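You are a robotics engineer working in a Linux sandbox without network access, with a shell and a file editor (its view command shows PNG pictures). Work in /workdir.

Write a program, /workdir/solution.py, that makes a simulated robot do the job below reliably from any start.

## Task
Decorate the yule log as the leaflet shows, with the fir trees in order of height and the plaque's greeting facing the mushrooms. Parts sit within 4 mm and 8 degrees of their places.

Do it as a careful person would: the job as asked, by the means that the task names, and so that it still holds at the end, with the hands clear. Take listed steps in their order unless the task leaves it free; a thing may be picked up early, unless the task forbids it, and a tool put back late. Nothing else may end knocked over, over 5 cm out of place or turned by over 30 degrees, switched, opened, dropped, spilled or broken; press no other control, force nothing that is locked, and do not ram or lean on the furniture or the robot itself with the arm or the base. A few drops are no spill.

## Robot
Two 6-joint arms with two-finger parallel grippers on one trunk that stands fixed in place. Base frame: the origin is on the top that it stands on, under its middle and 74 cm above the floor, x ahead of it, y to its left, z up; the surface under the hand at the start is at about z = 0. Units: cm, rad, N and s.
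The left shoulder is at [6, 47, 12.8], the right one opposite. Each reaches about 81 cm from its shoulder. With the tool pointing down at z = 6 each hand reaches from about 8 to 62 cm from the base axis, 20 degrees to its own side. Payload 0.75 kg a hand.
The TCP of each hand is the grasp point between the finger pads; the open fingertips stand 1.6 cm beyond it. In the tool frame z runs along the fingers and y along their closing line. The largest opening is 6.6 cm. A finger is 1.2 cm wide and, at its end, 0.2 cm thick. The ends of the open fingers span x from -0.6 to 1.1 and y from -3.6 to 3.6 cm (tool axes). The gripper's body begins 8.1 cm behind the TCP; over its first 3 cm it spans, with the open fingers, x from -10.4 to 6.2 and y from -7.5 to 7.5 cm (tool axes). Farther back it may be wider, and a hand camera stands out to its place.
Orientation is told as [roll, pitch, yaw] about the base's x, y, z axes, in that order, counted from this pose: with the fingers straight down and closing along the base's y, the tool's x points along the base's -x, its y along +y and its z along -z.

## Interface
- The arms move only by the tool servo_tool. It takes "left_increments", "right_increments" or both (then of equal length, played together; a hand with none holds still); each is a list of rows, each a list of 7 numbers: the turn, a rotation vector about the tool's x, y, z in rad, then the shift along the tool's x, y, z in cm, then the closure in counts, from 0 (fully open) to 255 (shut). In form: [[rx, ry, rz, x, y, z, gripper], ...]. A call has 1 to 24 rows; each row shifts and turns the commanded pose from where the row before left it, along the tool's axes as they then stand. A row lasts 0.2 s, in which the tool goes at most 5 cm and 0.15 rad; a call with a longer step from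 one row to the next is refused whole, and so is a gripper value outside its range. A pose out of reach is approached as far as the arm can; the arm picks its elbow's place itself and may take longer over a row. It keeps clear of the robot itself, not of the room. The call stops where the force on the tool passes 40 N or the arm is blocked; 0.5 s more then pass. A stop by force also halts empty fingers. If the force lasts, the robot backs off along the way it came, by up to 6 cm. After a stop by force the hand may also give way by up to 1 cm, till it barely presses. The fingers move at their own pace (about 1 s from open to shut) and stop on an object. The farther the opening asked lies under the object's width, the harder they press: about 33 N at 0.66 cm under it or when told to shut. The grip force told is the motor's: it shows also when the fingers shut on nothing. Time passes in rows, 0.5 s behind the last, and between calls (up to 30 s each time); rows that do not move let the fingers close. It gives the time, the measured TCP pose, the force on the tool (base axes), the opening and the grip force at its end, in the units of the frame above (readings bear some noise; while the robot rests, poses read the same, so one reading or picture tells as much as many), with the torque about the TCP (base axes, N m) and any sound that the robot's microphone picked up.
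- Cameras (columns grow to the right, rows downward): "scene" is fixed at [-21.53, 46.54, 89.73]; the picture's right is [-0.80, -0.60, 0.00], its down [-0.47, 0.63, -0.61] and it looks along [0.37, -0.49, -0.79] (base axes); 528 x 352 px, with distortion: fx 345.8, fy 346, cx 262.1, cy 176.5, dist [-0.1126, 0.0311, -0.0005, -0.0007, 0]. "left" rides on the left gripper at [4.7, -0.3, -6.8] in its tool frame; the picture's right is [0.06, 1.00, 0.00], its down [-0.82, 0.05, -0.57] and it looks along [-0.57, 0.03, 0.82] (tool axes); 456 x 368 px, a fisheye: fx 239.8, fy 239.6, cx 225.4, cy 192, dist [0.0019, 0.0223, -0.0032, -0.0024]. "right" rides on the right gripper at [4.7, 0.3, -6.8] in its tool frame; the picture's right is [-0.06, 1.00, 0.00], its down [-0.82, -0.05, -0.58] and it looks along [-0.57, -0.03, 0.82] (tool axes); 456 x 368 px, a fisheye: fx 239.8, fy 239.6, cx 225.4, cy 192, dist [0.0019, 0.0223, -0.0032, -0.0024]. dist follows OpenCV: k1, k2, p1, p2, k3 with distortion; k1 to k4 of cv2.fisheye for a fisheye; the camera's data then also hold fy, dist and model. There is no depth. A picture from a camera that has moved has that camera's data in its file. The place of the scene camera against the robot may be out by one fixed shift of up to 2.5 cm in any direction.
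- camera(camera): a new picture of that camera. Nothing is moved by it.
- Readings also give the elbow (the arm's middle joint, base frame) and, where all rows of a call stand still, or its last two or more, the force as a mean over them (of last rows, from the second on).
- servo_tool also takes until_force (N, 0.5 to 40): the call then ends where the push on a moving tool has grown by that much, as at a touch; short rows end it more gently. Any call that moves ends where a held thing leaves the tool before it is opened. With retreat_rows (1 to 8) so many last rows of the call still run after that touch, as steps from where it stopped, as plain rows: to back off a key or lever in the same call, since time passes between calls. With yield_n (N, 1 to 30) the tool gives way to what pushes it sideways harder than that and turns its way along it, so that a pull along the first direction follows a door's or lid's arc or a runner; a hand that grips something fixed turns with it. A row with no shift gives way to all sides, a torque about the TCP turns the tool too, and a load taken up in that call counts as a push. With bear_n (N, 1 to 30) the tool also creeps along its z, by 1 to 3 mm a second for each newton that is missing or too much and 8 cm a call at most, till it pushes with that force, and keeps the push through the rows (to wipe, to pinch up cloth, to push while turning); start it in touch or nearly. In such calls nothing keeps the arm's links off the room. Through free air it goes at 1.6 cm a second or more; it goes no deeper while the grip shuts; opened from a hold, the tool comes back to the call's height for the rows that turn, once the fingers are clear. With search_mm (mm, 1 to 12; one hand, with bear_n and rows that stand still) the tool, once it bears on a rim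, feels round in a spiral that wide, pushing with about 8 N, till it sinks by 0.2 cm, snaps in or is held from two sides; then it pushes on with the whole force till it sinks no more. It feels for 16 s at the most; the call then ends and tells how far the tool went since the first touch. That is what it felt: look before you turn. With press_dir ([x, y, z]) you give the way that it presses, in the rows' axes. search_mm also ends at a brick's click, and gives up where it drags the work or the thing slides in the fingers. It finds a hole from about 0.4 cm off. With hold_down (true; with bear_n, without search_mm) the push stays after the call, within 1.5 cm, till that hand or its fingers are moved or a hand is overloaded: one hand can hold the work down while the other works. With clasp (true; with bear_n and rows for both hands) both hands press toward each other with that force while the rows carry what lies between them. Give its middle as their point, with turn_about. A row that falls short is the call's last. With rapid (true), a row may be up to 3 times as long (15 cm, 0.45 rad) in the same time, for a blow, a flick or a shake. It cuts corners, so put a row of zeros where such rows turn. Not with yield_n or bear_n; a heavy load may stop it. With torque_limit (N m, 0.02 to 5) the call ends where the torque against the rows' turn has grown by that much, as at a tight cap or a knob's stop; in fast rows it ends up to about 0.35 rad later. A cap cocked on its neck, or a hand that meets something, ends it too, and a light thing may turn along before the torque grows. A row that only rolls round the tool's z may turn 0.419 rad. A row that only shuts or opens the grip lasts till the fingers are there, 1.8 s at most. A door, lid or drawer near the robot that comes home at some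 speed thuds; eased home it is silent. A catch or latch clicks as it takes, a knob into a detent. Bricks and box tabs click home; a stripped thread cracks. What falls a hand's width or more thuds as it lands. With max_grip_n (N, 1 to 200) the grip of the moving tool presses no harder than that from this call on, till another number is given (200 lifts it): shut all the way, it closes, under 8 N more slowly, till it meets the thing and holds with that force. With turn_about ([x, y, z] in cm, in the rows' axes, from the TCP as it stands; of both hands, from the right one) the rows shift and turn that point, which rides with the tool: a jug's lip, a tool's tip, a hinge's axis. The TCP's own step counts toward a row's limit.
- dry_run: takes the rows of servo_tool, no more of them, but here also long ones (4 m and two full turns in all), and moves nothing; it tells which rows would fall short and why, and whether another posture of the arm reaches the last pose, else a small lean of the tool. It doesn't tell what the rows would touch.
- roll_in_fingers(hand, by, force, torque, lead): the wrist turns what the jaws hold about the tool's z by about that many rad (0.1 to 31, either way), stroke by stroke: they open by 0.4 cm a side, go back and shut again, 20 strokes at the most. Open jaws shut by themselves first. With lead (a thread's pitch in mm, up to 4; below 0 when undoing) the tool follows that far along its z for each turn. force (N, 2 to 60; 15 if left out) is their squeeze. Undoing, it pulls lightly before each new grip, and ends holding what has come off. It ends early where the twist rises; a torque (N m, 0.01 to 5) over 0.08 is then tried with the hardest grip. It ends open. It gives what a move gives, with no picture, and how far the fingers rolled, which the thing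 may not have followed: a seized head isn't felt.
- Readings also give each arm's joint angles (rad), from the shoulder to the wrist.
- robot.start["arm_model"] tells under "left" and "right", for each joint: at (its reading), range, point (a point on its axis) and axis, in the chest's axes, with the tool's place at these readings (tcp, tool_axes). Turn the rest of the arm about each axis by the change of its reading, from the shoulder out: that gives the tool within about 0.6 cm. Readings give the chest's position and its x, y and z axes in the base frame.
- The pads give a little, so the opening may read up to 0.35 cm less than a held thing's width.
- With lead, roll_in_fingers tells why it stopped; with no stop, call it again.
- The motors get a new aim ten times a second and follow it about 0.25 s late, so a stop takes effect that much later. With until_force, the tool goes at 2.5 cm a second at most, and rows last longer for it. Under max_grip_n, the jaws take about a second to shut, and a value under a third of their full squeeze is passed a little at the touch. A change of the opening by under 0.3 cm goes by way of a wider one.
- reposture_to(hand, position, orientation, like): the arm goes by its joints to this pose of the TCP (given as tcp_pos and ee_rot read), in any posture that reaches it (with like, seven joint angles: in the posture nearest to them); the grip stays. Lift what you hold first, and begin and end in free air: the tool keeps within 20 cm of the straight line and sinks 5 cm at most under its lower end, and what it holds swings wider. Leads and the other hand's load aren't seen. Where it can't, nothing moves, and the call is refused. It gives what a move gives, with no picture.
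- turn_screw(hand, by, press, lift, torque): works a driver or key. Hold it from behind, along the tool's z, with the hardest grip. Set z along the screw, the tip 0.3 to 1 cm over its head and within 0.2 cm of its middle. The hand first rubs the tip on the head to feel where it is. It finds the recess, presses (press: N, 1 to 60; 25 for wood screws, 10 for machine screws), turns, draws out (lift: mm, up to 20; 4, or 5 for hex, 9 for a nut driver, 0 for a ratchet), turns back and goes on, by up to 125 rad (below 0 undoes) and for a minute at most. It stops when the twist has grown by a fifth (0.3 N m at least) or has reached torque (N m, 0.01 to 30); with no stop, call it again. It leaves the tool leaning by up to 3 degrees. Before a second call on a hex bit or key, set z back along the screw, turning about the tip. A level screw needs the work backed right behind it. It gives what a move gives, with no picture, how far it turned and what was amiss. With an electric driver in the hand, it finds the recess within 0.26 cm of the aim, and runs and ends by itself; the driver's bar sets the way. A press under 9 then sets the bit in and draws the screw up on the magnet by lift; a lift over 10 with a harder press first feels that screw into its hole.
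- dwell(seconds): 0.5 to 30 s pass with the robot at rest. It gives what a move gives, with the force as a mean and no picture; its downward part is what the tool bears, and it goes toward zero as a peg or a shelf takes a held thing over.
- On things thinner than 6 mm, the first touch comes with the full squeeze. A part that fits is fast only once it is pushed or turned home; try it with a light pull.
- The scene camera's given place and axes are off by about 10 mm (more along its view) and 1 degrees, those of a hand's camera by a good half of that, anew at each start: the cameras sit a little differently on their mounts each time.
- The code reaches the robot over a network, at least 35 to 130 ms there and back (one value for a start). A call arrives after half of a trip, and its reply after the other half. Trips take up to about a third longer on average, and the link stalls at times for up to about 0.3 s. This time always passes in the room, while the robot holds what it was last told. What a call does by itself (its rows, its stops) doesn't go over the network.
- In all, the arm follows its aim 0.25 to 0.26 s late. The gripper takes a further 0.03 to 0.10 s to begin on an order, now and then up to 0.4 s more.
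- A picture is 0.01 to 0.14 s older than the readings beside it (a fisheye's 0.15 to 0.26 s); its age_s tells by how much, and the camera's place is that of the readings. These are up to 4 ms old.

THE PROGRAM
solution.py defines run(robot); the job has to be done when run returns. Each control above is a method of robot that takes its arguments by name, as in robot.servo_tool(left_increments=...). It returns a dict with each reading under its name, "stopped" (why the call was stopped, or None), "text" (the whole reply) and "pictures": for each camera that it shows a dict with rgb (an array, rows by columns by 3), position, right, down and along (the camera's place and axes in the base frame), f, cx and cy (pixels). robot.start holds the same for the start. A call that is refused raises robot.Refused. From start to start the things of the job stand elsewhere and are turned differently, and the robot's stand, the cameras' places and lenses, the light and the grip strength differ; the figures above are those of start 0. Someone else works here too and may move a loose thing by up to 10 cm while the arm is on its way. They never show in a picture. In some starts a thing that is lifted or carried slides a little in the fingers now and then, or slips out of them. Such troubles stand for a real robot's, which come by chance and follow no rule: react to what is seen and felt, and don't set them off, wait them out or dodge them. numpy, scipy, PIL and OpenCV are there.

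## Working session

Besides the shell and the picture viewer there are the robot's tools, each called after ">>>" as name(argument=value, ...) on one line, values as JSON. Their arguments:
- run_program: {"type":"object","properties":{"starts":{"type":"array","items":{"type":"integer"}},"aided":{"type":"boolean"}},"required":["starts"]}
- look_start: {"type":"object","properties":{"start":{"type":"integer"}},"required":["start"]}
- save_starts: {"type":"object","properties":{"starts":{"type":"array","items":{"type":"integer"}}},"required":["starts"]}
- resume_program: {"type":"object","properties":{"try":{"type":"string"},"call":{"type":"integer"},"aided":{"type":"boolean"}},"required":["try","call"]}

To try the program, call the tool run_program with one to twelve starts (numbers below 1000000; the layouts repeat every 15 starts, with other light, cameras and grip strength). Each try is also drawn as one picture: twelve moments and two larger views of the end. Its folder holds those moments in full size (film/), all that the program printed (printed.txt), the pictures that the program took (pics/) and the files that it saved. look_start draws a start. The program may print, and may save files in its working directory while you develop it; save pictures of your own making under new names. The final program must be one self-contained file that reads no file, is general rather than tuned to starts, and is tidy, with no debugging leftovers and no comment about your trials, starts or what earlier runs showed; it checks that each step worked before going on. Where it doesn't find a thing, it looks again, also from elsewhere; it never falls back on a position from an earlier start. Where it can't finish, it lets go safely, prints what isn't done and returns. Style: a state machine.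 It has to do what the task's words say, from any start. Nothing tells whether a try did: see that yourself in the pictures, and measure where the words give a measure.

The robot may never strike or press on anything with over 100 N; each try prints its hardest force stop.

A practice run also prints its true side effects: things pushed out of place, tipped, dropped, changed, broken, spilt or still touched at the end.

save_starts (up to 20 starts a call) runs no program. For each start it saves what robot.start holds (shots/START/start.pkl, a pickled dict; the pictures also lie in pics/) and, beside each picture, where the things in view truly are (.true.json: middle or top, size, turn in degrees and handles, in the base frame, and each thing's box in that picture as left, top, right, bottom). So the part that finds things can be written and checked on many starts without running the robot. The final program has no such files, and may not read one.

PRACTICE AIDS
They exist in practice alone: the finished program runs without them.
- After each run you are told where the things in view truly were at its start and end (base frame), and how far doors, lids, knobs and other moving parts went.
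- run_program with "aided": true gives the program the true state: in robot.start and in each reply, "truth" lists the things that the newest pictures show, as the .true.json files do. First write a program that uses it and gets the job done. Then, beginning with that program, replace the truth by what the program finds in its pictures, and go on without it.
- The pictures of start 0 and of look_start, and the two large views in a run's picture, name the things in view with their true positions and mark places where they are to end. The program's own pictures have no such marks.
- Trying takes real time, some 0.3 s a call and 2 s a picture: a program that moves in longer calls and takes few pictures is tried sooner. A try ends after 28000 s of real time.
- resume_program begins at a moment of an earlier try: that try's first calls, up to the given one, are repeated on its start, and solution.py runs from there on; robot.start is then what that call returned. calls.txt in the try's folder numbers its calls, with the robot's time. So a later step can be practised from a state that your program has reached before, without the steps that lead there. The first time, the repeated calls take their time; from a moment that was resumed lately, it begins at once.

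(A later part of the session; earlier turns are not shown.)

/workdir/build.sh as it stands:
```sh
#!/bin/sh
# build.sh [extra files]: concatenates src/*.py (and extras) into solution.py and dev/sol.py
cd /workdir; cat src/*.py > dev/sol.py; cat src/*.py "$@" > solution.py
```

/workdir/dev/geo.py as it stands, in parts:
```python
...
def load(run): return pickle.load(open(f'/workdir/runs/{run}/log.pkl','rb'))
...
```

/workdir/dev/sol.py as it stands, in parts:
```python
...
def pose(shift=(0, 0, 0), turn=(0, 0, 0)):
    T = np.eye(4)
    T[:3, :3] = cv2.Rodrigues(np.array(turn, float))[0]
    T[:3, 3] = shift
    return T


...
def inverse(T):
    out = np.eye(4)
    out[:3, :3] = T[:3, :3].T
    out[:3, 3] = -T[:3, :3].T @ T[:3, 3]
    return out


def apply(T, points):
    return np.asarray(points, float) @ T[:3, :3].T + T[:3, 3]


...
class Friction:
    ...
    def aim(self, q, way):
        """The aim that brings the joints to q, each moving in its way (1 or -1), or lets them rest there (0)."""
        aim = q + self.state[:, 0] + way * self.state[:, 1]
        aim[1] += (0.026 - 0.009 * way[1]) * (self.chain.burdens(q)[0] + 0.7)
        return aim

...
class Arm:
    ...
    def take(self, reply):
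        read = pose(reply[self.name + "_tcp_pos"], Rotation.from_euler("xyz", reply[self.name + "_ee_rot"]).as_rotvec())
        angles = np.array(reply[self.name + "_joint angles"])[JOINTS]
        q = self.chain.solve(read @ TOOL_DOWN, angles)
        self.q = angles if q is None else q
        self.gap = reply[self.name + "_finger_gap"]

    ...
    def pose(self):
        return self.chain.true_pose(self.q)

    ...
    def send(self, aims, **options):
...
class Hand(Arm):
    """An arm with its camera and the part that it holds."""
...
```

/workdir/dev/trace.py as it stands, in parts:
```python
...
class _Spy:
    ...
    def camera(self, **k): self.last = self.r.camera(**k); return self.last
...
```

>>> run_program(starts=[52,55,7,37], aided=true)

```text
start 52: the program ran to its end; ended at 945 s after 454 calls; force stops 0; side effects: none; picture: runs/023_start52/film.png
truly, at the start (base frame, cm): chocolate end plate middle [17.6, 37.2, 4.6], turned -93.0 degrees; chocolate end plate middle [17.4, 31.7, 4.6], turned -93.0 degrees; greeting plaque middle [17.1, 26.2, 2.7], turned -3.0 degrees; tall fir tree middle [20.2, -31.2, 4.8], turned 104.0 degrees; medium fir tree middle [21.8, -37.6, 4.3], turned 104.0 degrees; small fir tree middle [18.6, -24.8, 3.9], turned 104.0 degrees; mushroom stem middle [-0.5, 20.9, 1.7], turned 126.0 degrees; mushroom cap middle [4.1, -17.2, 0.9], turned 68.0 degrees; mushroom stem middle [9.0, 27.8, 1.7], turned 121.0 degrees; mushroom cap middle [10.9, -32.7, 0.9], turned 52.0 degrees; mushroom stem middle [9.1, 21.5, 1.7], turned 118.0 degrees; mushroom cap middle [2.5, -34.3, 0.9], turned 88.0 degrees; yule log leaflet middle [36.2, -8.0, 14.5], turned -88.0 degrees; tree block middle [20.2, -31.2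, 1.5], turned -76.0 degrees; yule log middle [16.5, -2.2, 3.8], turned -90.0 degrees; chocolate rack middle [17.4, 31.7, 0.9], turned -93.0 degrees
truly, at the end (base frame, cm): chocolate end plate middle [19.1, 10.5, 4.8], turned 90.0 degrees; chocolate end plate middle [19.1, -15.1, 4.8], turned -90.0 degrees; greeting plaque middle [19.1, -9.5, 8.5], turned -90.0 degrees; tall fir tree middle [19.1, 7.0, 9.4], turned -101.0 degrees; medium fir tree middle [19.1, 1.9, 8.9], turned 78.0 degrees; small fir tree middle [19.1, -2.6, 8.5], turned 99.0 degrees; mushroom stem middle [11.5, 6.3, 2.5], turned -64.0 degrees; mushroom cap middle [11.1, 0.1, 4.3], turned 88.0 degrees; mushroom stem middle [11.1, 0.1, 2.5], turned 142.0 degrees; mushroom cap middle [11.5, -10.8, 4.3], turned 143.0 degrees; mushroom stem middle [11.6, -10.8, 2.5], turned -126.0 degrees; mushroom cap middle [11.5, 6.3, 4.3], turned 128.0 degrees; tree block middle [19.8, -31.4, 1.5], turned -76.0 degrees; chocolate rack middle [17.4, 31.7, 0.9], turned -93.0 degrees; yule log leaflet middle [36.2, -8.0, 14.5], turned -88.0 degrees; yule log middle [16.5, -2.3, 3.8], turned -90.0 degrees
The yule log is decorated.

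start 55: the program ran to its end; ended at 1103 s after 519 calls; force stops 0; side effects: none; picture: runs/023_start55/film.png
truly, at the start (base frame, cm): chocolate end plate middle [16.1, 32.0, 4.6], turned -90.0 degrees; chocolate end plate middle [16.1, 26.5, 4.6], turned -90.0 degrees; greeting plaque middle [16.2, 21.0, 2.7], turned 0.0 degrees; tall fir tree middle [19.9, -32.5, 4.8], turned 90.0 degrees; medium fir tree middle [19.8, -39.1, 4.3], turned 90.0 degrees; small fir tree middle [19.9, -25.9, 3.9], turned 90.0 degrees; mushroom stem middle [5.8, 31.3, 1.7], turned 111.0 degrees; mushroom cap middle [2.1, -17.8, 0.9], turned 110.0 degrees; mushroom stem middle [1.1, 18.9, 1.7], turned 78.0 degrees; mushroom cap middle [2.4, -30.3, 0.9], turned 60.0 degrees; mushroom stem middle [2.0, 8.3, 1.7], turned 123.0 degrees; mushroom cap middle [11.1, -34.8, 0.9], turned 94.0 degrees; yule log leaflet middle [35.4, 1.6, 14.5], turned -90.0 degrees; yule log middle [16.5, -2.2, 3.8], turned -90.0 degrees; chocolate rack middle [16.1, 26.5, 0.9], turned -90.0 degrees; tree block middle [19.9, -32.5, 1.5], turned -90.0 degrees
truly, at the end (base frame, cm): chocolate end plate middle [19.1, -15.0, 4.8], turned -90.0 degrees; chocolate end plate middle [19.2, 10.6, 4.8], turned -90.0 degrees; greeting plaque middle [19.1, -9.3, 8.5], turned -90.0 degrees; tall fir tree middle [19.1, 7.1, 9.4], turned 19.0 degrees; medium fir tree middle [19.1, 2.1, 8.9], turned -50.0 degrees; small fir tree middle [19.1, -2.5, 8.5], turned 40.0 degrees; mushroom stem middle [11.5, 6.3, 2.5], turned -43.0 degrees; mushroom cap middle [11.2, 0.3, 4.3], turned 11.0 degrees; mushroom stem middle [11.2, 0.4, 2.5], turned -57.0 degrees; mushroom cap middle [11.6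, -10.7, 4.3], turned -160.0 degrees; mushroom stem middle [11.6, -10.7, 2.5], turned -126.0 degrees; mushroom cap middle [11.5, 6.4, 4.3], turned -178.0 degrees; tree block middle [20.0, -32.3, 1.5], turned -91.0 degrees; chocolate rack middle [16.1, 26.6, 0.9], turned -90.0 degrees; yule log middle [16.5, -2.2, 3.8], turned -90.0 degrees; yule log leaflet middle [35.4, 1.6, 14.5], turned -90.0 degrees
fetch right stem the left arm was stopped: out of reach
fetch middle stem the stem is not where it was
The yule log is decorated.

start 7: the program ran to its end; ended at 1052 s after 504 calls; force stops 0; side effects: none; picture: runs/023_start7/film.png
truly, at the start (base frame, cm): chocolate end plate middle [17.7, 37.2, 4.6], turned -93.0 degrees; chocolate end plate middle [17.4, 31.7, 4.6], turned -93.0 degrees; greeting plaque middle [17.1, 26.2, 2.7], turned -3.0 degrees; tall fir tree middle [20.2, -31.2, 4.8], turned 104.0 degrees; medium fir tree middle [21.8, -37.6, 4.3], turned 104.0 degrees; small fir tree middle [18.6, -24.8, 3.9], turned 104.0 degrees; mushroom stem middle [-0.5, 20.9, 1.7], turned 126.0 degrees; mushroom cap middle [4.1, -17.2, 0.9], turned 68.0 degrees; mushroom stem middle [9.0, 27.8, 1.7], turned 121.0 degrees; mushroom cap middle [10.9, -32.7, 0.9], turned 52.0 degrees; mushroom stem middle [9.1, 21.5, 1.7], turned 118.0 degrees; mushroom cap middle [2.4, -34.3, 0.9], turned 88.0 degrees; yule log leaflet middle [36.2, -8.0, 14.5], turned -88.0 degrees; yule log middle [16.5, -2.2, 3.8], turned -90.0 degrees; tree block middle [20.2, -31.2, 1.5], turned -76.0 degrees; chocolate rack middle [17.4, 31.7, 0.9], turned -93.0 degrees
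truly, at the end (base frame, cm): chocolate end plate middle [19.0, 10.5, 4.8], turned 90.0 degrees; chocolate end plate middle [18.7, 30.5, 2.1], turned -147.0 degrees; greeting plaque middle [17.1, 25.9, 2.7], turned -3.0 degrees; tall fir tree middle [19.0, 7.0, 9.4], turned -100.0 degrees; medium fir tree middle [19.1, 1.9, 8.9], turned 79.0 degrees; small fir tree middle [19.1, -2.5, 8.5], turned 110.0 degrees; mushroom stem middle [11.5, -10.7, 2.5], turned -94.0 degrees; mushroom cap middle [11.2, 0.4, 4.3], turned -3.0 degrees; mushroom stem middle [11.2, 0.3, 2.5], turned 141.0 degrees; mushroom cap middle [11.5, -10.6, 4.3], turned 159.0 degrees; mushroom stem middle [11.5, 6.3, 2.5], turned 139.0 degrees; mushroom cap middle [11.4, 6.3, 4.3], turned 136.0 degrees; tree block middle [20.1, -31.2, 1.5], turned -76.0 degrees; chocolate rack middle [17.4, 31.7, 0.9], turned -93.0 degrees; yule log leaflet middle [36.2, -8.0, 14.5], turned -88.0 degrees; yule log middle [16.5, -2.3, 3.8], turned -90.0 degrees
show right end plate l; the commanded pose is now the measured one
skip left end plate
skip right end plate
skip plaque
inspect right cap the left end plate does not sit in its place
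inspect left end plate the right end plate does not sit in its place
skip right end plate
inspect right end plate the plaque does not sit in its place
skip plaque
The yule log is decorated.

start 37: the program ran to its end; ended at 983 s after 457 calls; force stops 0; side effects: none; picture: runs/023_start37/film.png
truly, at the start (base frame, cm): chocolate end plate middle [17.6, 37.2, 4.6], turned -93.0 degrees; chocolate end plate middle [17.4, 31.7, 4.6], turned -93.0 degrees; greeting plaque middle [17.1, 26.2, 2.7], turned -3.0 degrees; tall fir tree middle [20.2, -31.2, 4.8], turned 104.0 degrees; medium fir tree middle [21.8, -37.6, 4.3], turned 104.0 degrees; small fir tree middle [18.6, -24.8, 3.9], turned 104.0 degrees; mushroom stem middle [-0.5, 20.9, 1.7], turned 126.0 degrees; mushroom cap middle [4.1, -17.2, 0.9], turned 68.0 degrees; mushroom stem middle [9.0, 27.8, 1.7], turned 121.0 degrees; mushroom cap middle [10.9, -32.7, 0.9], turned 52.0 degrees; mushroom stem middle [9.1, 21.5, 1.7], turned 118.0 degrees; mushroom cap middle [2.5, -34.3, 0.9], turned 88.0 degrees; yule log leaflet middle [36.2, -8.0, 14.5], turned -88.0 degrees; yule log middle [16.5, -2.2, 3.8], turned -90.0 degrees; tree block middle [20.2, -31.2, 1.5], turned -76.0 degrees; chocolate rack middle [17.4, 31.7, 0.9], turned -93.0 degrees
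truly, at the end (base frame, cm): chocolate end plate middle [19.1, 10.6, 4.8], turned 90.0 degrees; chocolate end plate middle [19.2, -15.1, 4.8], turned -90.0 degrees; greeting plaque middle [19.1, -9.5, 8.5], turned -90.0 degrees; tall fir tree middle [19.1, 7.0, 9.4], turned -101.0 degrees; medium fir tree middle [19.1, 1.9, 8.9], turned 79.0 degrees; small fir tree middle [19.1, -2.6, 8.5], turned 100.0 degrees; mushroom stem middle [11.5, -10.7, 2.5], turned -93.0 degrees; mushroom cap middle [11.2, 0.4, 4.3], turned -53.0 degrees; mushroom stem middle [11.2, 0.3, 2.5], turned -163.0 degrees; mushroom cap middle [11.6, -10.8, 4.3], turned 143.0 degrees; mushroom stem middle [11.6, 6.2, 2.5], turned -91.0 degrees; mushroom cap middle [11.6, 6.2, 4.3], turned 128.0 degrees; tree block middle [20.2, -31.3, 1.5], turned -76.0 degrees; chocolate rack middle [17.4, 31.8, 0.9], turned -93.0 degrees; yule log leaflet middle [36.2, -8.0, 14.5], turned -88.0 degrees; yule log middle [16.5, -2.3, 3.8], turned -90.0 degrees
The yule log is decorated.
```

```bash
cd /workdir; sed -n 2,45p runs/023_start7/trace.txt | grep -v "fit " | cut -c1-260; echo; grep -n -A22 "TROUBLE fetch right stem" runs/023_start55/trace.txt | cut -c1-170; grep -B9 "TROUBLE fetch middle" runs/023_start55/trace.txt | cut -c1-170
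```

```text
== choose  cpu 24 t 81.9
== fetch right end plate cpu 25 t 81.9
  move right 7 by [ 6.64 -5.65  2.03] miss mm [-1.02  0.06 -0.28] deg 0.5
  move left 17 by [  8.5    2.97 -10.72] miss mm [ 0.41 -0.02  1.07] deg 1.0
  pic 18 left tcp [20.26 31.62 13.33] gap 2.82 believed [16.59 31.76  4.6 ] truth plate [17.4, 31.7, 4.6] yaw -93.0 tilt 0
  move left 2 by [-0.2  -0.02 -3.11] miss mm [0.7  0.01 0.48] deg 0.4
  pic 19 left tcp [20.1  31.65 10.34] gap 2.82 believed [16.4  31.77  4.66] truth plate [17.4, 31.7, 4.6] yaw -93.0 tilt 0
  move left 1 by [ 0.19 -0.05 -1.53] miss mm [ 0.12 -0.35  0.12] deg 0.3
  pic 20 left tcp [20.27 31.62  8.89] gap 0.48 believed [16.61 31.8   4.81] truth plate [17.4, 31.7, 4.6] yaw -93.0 tilt 0
  move left 4 by [-0.    0.    2.44] miss mm [-0.23  0.85 -1.27] deg 0.2
== show right end plate cpu 26 t 123.1
  !! ['stopped in row 9 (left hand): the held thing left the tool; the commanded pose is now the measured one']
  move left 29 by [ -8.43 -24.84   7.99] miss mm [ 78.26 234.61 -61.61] deg 143.2
## TROUBLE show right end plate the left arm was stopped: stopped in row 9 (left hand): the held thing left the tool; the commanded pose is now the measured one
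== recover right end plate cpu 26 t 126.0
  move left 1 by [0. 0. 0.] miss mm [ 0.    0.08 -0.47] deg 0.4
  move left 6 by [-0.   0.   4.5] miss mm [-0.4   0.28 -3.87] deg 1.5
  move left 10 by [-1.62  3.63  8.92] miss mm [ 1.34  0.78 -1.27] deg 0.8
  move right 1 by [0. 0. 0.] miss mm [-0.11 -0.28 -0.1 ] deg 0.2
== choose right end plate cpu 27 t 139.8
== search left end plate cpu 27 t 139.8
  move left 8 by [-4.01 -2.52 -6.93] miss mm [ 1.16 -0.38  0.49] deg 0.4
  pic 21 left tcp [14.23 31.53 19.04] gap 6.57
  move left 7 by [ 2.79 -2.62 -0.09] miss mm [-0.55 -0.4  -0.98] deg 0.5
  pic 22 left tcp [16.96 28.95 18.87] gap 6.57
  move left 18 by [1.16 4.91 0.07] miss mm [-0.33  1.17 -1.21] deg 0.3
  pic 23 left tcp [18.05 33.98 18.88] gap 6.57
  truth [('plate', [17.7, 37.2, 4.6], -93.0, 0), ('plate', [18.7, 30.4, 2.1], -128.0, 90)]

470:## TROUBLE fetch right stem the left arm was stopped: out of reach
471-== recover right stem cpu 65 t 594.2
472-  move left 1 by [0. 0. 0.] miss mm [ 0.2   0.2  -0.59] deg 0.1
473-  move left 6 by [-0.  -0.   4.5] miss mm [ 0.75  3.05 -9.27] deg 1.4
474-  move left 11 by [15.72 24.56 15.76] miss mm [-1.19  0.97 -0.3 ] deg 0.5
475-  move right 1 by [0. 0. 0.] miss mm [ 0.7  -0.    0.51] deg 0.3
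476-== choose right stem cpu 65 t 607.2
477-== search left stem cpu 65 t 607.2
478-  move left 10 by [-14.01 -26.03  -6.91] miss mm [ 2.   -0.29 -2.66] deg 0.2
479-  pic 62 left tcp [ 4.05  8.01 18.8 ] gap 6.57
480-  move left 18 by [ 0.75 -1.88  4.08] miss mm [-0.39 -0.65 -1.09] deg 0.3
481-  pic 63 left tcp [ 4.76  6.04 22.79] gap 6.57
482-  move left 10 by [-1.02  4.93  0.09] miss mm [-0.8   1.19  0.96] deg 0.2
483-  pic 64 left tcp [ 3.7  11.07 22.98] gap 6.57
484-  truth [('stem', [5.8, 31.3, 1.7], 111.0, 0), ('stem', [1.1, 18.9, 1.7], 78.0, 0), ('stem', [2.0, 8.3, 1.7], 123.0, 0)]
485-    fit stem 17/17 mm [0.   0.18 0.03] deg [0.   0.   0.04]
486-    fit stem 16/17 mm [-0.26 -0.24  0.03] deg [-0.   -0.01  0.01]
487-    fit stem 15/17 mm [-0.1   1.39  0.02] deg [-0.   -0.    0.03]
488-    fit stem 14/17 mm [0.22 1.09 0.  ] deg [-0.   -0.    0.07]
489-    fit stem 14/16 mm [-1.34  0.65  0.03] deg [ 0.01 -0.01 -0.01]
490-    fit stem 10/11 mm [-0.8  -1.03 -0.03] deg [-0. -0. -0.]
491-    fit stem 13/17 mm [-1.54  0.9  -0.05] deg [-0.01  0.    0.04]
492-    fit stem 7/9 mm [-0.49 -0.   -0.02] deg [0.   0.   0.01]
== choose left stem cpu 86 t 765.5
== fetch middle stem cpu 89 t 765.5
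  move left 11 by [-10.94  12.23  -0.85] miss mm [ 1.7  -0.96  0.61] deg 0.1
  pic 77 left tcp [ 1.05 18.51  7.05] gap 4.24 believed [ 0.92 18.8   1.64] truth stem [4.3, 12.4, 1.7] yaw 80.0 tilt 0
    fit stem 0/38 mm [0. 0. 0.] deg [0. 0. 0.]
    fit stem 0/38 mm [0. 0. 0.] deg [0. 0. 0.]
    fit stem 0/38 mm [0. 0. 0.] deg [0. 0. 0.]
    fit stem 0/38 mm [0. 0. 0.] deg [0. 0. 0.]
    fit stem 0/38 mm [0. 0. 0.] deg [0. 0. 0.]
## TROUBLE fetch middle stem the stem is not where it was
```

```bash
cd /workdir; for s in 52 55 37; do grep -A26 "== show" runs/023_start$s/trace.txt | grep "==\|pic\|fit" | cut -c1-150 | head -16; done
```

```text
== show right end plate cpu 27 t 126.0
  pic 21 right tcp [11.74 -1.18 22.45] gap 6.58 believed [16.38 31.53  4.65] truth rack [17.4, 31.7, 0.9] yaw -93.0 tilt 0 onlog [ 0.9 33.9  0.9]
    fit plate 95/121 mm [1.08 0.35 1.41] deg [-0.11 -1.08  0.58]
    fit plate 107/121 mm [1.13 0.22 1.4 ] deg [-0.29 -1.15  0.68]
    fit plate 95/121 mm [1.12 0.23 1.37] deg [-0.2   6.83  0.64]
    fit plate 106/121 mm [1.19 0.14 1.38] deg [-0.35  6.74  0.72]
    fit plate 95/121 mm [1.02 0.34 1.4 ] deg [-0.08 -9.02  0.55]
    fit plate 106/121 mm [1.05 0.25 1.4 ] deg [-0.22 -9.08  0.63]
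    fit plate 66/135 mm [11.45 -0.06  4.64] deg [ 0.08 -8.68  0.1 ]
    fit plate 78/121 mm [9.86 1.54 1.45] deg [-0.24 -5.86  0.18]
    fit plate 44/135 mm [-4.34  0.61  7.03] deg [-0.02  5.8  -0.15]
    fit plate 70/120 mm [-4.07  0.14  0.66] deg [0.13 4.52 0.34]
    fit plate 95/121 mm [0.   0.05 0.03] deg [ 0.23 -0.04 -0.13]
== hand_over right end plate cpu 29 t 149.3
  pic 22 left tcp [16.88 -1.67 19.29] gap 0.48 believed [15.09 -4.94 15.03] truth plate [15.9, -4.8, 14.8] yaw -29.0 tilt 1
    fit plate 71/84 mm [-0.41 -0.24  0.47] deg [-0.51 -0.11  0.23]
== show right end plate cpu 26 t 125.4
  pic 21 right tcp [15.39 -1.05 22.45] gap 6.59 believed [15.31 31.64  4.83] truth plate [16.1, 26.5, 4.6] yaw -90.0 tilt 0 onlog [-0.4 28.7  4.6]
    fit plate 103/124 mm [ 1.77 -1.05 -1.97] deg [-0.27 -0.08  0.53]
    fit plate 114/124 mm [ 1.77 -1.06 -1.96] deg [-0.3  -0.07  0.48]
    fit plate 104/124 mm [ 1.81 -1.05 -1.99] deg [-0.28  7.86  0.53]
    fit plate 66/124 mm [3.37 0.87 0.54] deg [0.43 2.84 0.02]
    fit plate 102/124 mm [ 1.73 -1.09 -1.97] deg [-0.26 -8.03  0.53]
    fit plate 114/124 mm [ 1.73 -1.11 -1.97] deg [-0.28 -8.03  0.49]
    fit plate 38/126 mm [ 3.68 -0.56 -0.22] deg [-0.02  3.4   0.06]
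    fit plate 58/126 mm [ 1.71  0.17 -1.76] deg [-0.01 -1.56 -0.09]
    fit plate 43/122 mm [-2.83 -2.05  2.97] deg [ 0.05  2.53 -0.09]
    fit plate 78/116 mm [-0.68  0.85 -0.9 ] deg [-0.09  0.61  0.11]
    fit plate 103/124 mm [-0.05  0.05  0.07] deg [ 0.28  0.03 -0.  ]
== hand_over right end plate cpu 28 t 147.4
  pic 22 left tcp [16.78 -2.18 19.6 ] gap 0.49 believed [15.11 -5.23 15.56] truth plate [15.1, -5.0, 15.4] yaw -30.0 tilt 1
    fit plate 90/94 mm [-0.99 -0.09  0.58] deg [-0.41 -0.16  0.55]
== show right end plate cpu 26 t 128.0
  pic 21 right tcp [11.85 -1.2  22.38] gap 6.6 believed [16.35 31.5   4.65] truth rack [17.4, 31.7, 0.9] yaw -93.0 tilt 0 onlog [ 0.9 33.9  0.9]
    fit plate 95/124 mm [ 0.6   0.06 -1.77] deg [ 0.12 -0.    0.44]
    fit plate 109/122 mm [ 0.67 -0.05 -1.69] deg [-0.19 -0.05  0.43]
    fit plate 95/124 mm [ 0.63  0.05 -1.78] deg [0.13 7.92 0.49]
    fit plate 109/122 mm [ 0.72 -0.08 -1.7 ] deg [-0.14  7.86  0.47]
    fit plate 95/124 mm [ 0.58  0.07 -1.75] deg [ 0.11 -7.94  0.4 ]
    fit plate 109/122 mm [ 0.63  0.01 -1.67] deg [-0.16 -7.96  0.37]
    fit plate 28/126 mm [5.3  0.96 1.58] deg [-0.08 -7.64  0.06]
    fit plate 65/123 mm [ 5.47  0.65 -1.06] deg [-0.19 -2.05  0.48]
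    fit plate 43/119 mm [ 0.05  0.71 -0.52] deg [-0.09  0.99  0.22]
    fit plate 81/120 mm [-2.3  -0.87 -2.75] deg [0.16 1.23 0.24]
    fit plate 93/122 mm [ 0.05 -0.02  0.05] deg [ 0.14 -0.1  -0.19]
== hand_over right end plate cpu 28 t 151.7
  pic 22 left tcp [16.95 -2.14 18.98] gap 0.48 believed [15.26 -5.18 14.99] truth plate [15.9, -5.1, 14.7] yaw -29.0 tilt 1
    fit plate 69/90 mm [0.32 0.05 0.88] deg [-1.26 -0.16 -0.13]
```

```bash
cd /workdir; grep -n " 12[0-9]\.[0-9] s" runs/023_start7/calls.txt; cat > dev/exp11.py <<'E'

import pickle
def resumed(robot,run):
    D=pickle.load(open(f'/workdir/runs/{run}/log.pkl','rb'));now=robot.start
    class Fake:
        start=D['start']
        def __getattr__(s,k): return getattr(robot,k)
    H=[Hand(Fake(),n) for n in('left','right')]
    for h in H:
        h.take(now);h.aim=h.q.copy();h.eye.mount,h.eye.gain,h.chain.calibration=D['cal'][h.name]
    return D,H
def run(robot):
    np.set_printoptions(precision=2,suppress=True)
    D,(h,_)=resumed(robot,'023_start7');h.closure=255
    path=[m for m in D['moves'] if m[7]=='show'][0][2]
    def tell(tag):
        r=robot.camera(camera='left');t=min((x for x in r['truth'] if 'plate' in x['name']),key=lambda x:np.linalg.norm(np.array(x['centre'])-h.pose[:3,3]+(0,0,3)))
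        print(tag,h.pose[:3,3],h.gap,apply(inverse(h.pose),t['centre']),t['centre'],t['yaw'],t['tilt'])
    tell('start')
    for k in range(12):
        try: h.send([h.friction.aim(path[k],np.sign(path[k]-h.q))])
        except Trouble as e: print(e);tell(k);break
        tell(k)
E
./build.sh dev/exp11.py
```

```text
49:49 120.4 s servo_tool
50:50 120.5 s camera
51:51 123.1 s servo_tool
52:52 126.0 s servo_tool
53:53 127.8 s servo_tool
54:54 128.9 s servo_tool
```

>>> resume_program(try="023_start7", call=51, aided=true)

```text
start 7: the program ran to its end; ended at 126 s after 5 calls; force stops 0; side effects: none; picture: runs/024_start7/film.png
truly, at the start (base frame, cm): chocolate end plate middle [17.7, 37.2, 4.6], turned -93.0 degrees; chocolate end plate middle [17.4, 31.7, 4.6], turned -93.0 degrees; greeting plaque middle [17.1, 26.2, 2.7], turned -3.0 degrees; tall fir tree middle [20.2, -31.2, 4.8], turned 104.0 degrees; medium fir tree middle [21.8, -37.6, 4.3], turned 104.0 degrees; small fir tree middle [18.6, -24.8, 3.9], turned 104.0 degrees; mushroom stem middle [-0.5, 20.9, 1.7], turned 126.0 degrees; mushroom cap middle [4.1, -17.2, 0.9], turned 68.0 degrees; mushroom stem middle [9.0, 27.8, 1.7], turned 121.0 degrees; mushroom cap middle [10.9, -32.7, 0.9], turned 52.0 degrees; mushroom stem middle [9.1, 21.5, 1.7], turned 118.0 degrees; mushroom cap middle [2.4, -34.3, 0.9], turned 88.0 degrees; yule log leaflet middle [36.2, -8.0, 14.5], turned -88.0 degrees; yule log middle [16.5, -2.2, 3.8], turned -90.0 degrees; tree block middle [20.2, -31.2, 1.5], turned -76.0 degrees; chocolate rack middle [17.4, 31.7, 0.9], turned -93.0 degrees
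truly, at the end (base frame, cm): chocolate end plate middle [17.7, 37.2, 4.6], turned -93.0 degrees; chocolate end plate middle [17.7, 28.5, 3.7], turned -93.0 degrees; greeting plaque middle [17.1, 25.9, 2.7], turned -3.0 degrees; tall fir tree middle [20.2, -31.2, 4.8], turned 104.0 degrees; medium fir tree middle [21.8, -37.6, 4.3], turned 104.0 degrees; small fir tree middle [18.6, -24.8, 3.9], turned 104.0 degrees; mushroom stem middle [-0.5, 20.9, 1.7], turned 126.0 degrees; mushroom cap middle [4.1, -17.2, 0.9], turned 68.0 degrees; mushroom stem middle [9.0, 27.8, 1.7], turned 121.0 degrees; mushroom cap middle [10.9, -32.7, 0.9], turned 52.0 degrees; mushroom stem middle [9.1, 21.5, 1.7], turned 118.0 degrees; mushroom cap middle [2.4, -34.3, 0.9], turned 88.0 degrees; chocolate rack middle [17.4, 31.7, 0.9], turned -93.0 degrees; tree block middle [20.2, -31.2, 1.5], turned -76.0 degrees; yule log middle [16.5, -2.2, 3.8], turned -90.0 degrees; yule log leaflet middle [36.2, -8.0, 14.5], turned -88.0 degrees
start [20.28 31.71 11.19] 0.5 [1.73 0.07 4.84] [17.3, 31.8, 7.0] -93.0 0
0 [20.02 31.23 11.75] 0.6 [4.4  3.03 6.25] [17.8, 29.2, 4.1] -92.0 59
the left arm was stopped: stopped in row 2 (left hand): the held thing left the tool; the commanded pose is now the measured one
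1 [20.08 31.09 12.15] 0.0 [4.51 3.9  6.94] [17.7, 28.5, 3.7] -93.0 62
```

```bash
cd /workdir; ./build.sh; cp solution.py dev/baseline1.py
```

```text
(no output)
```

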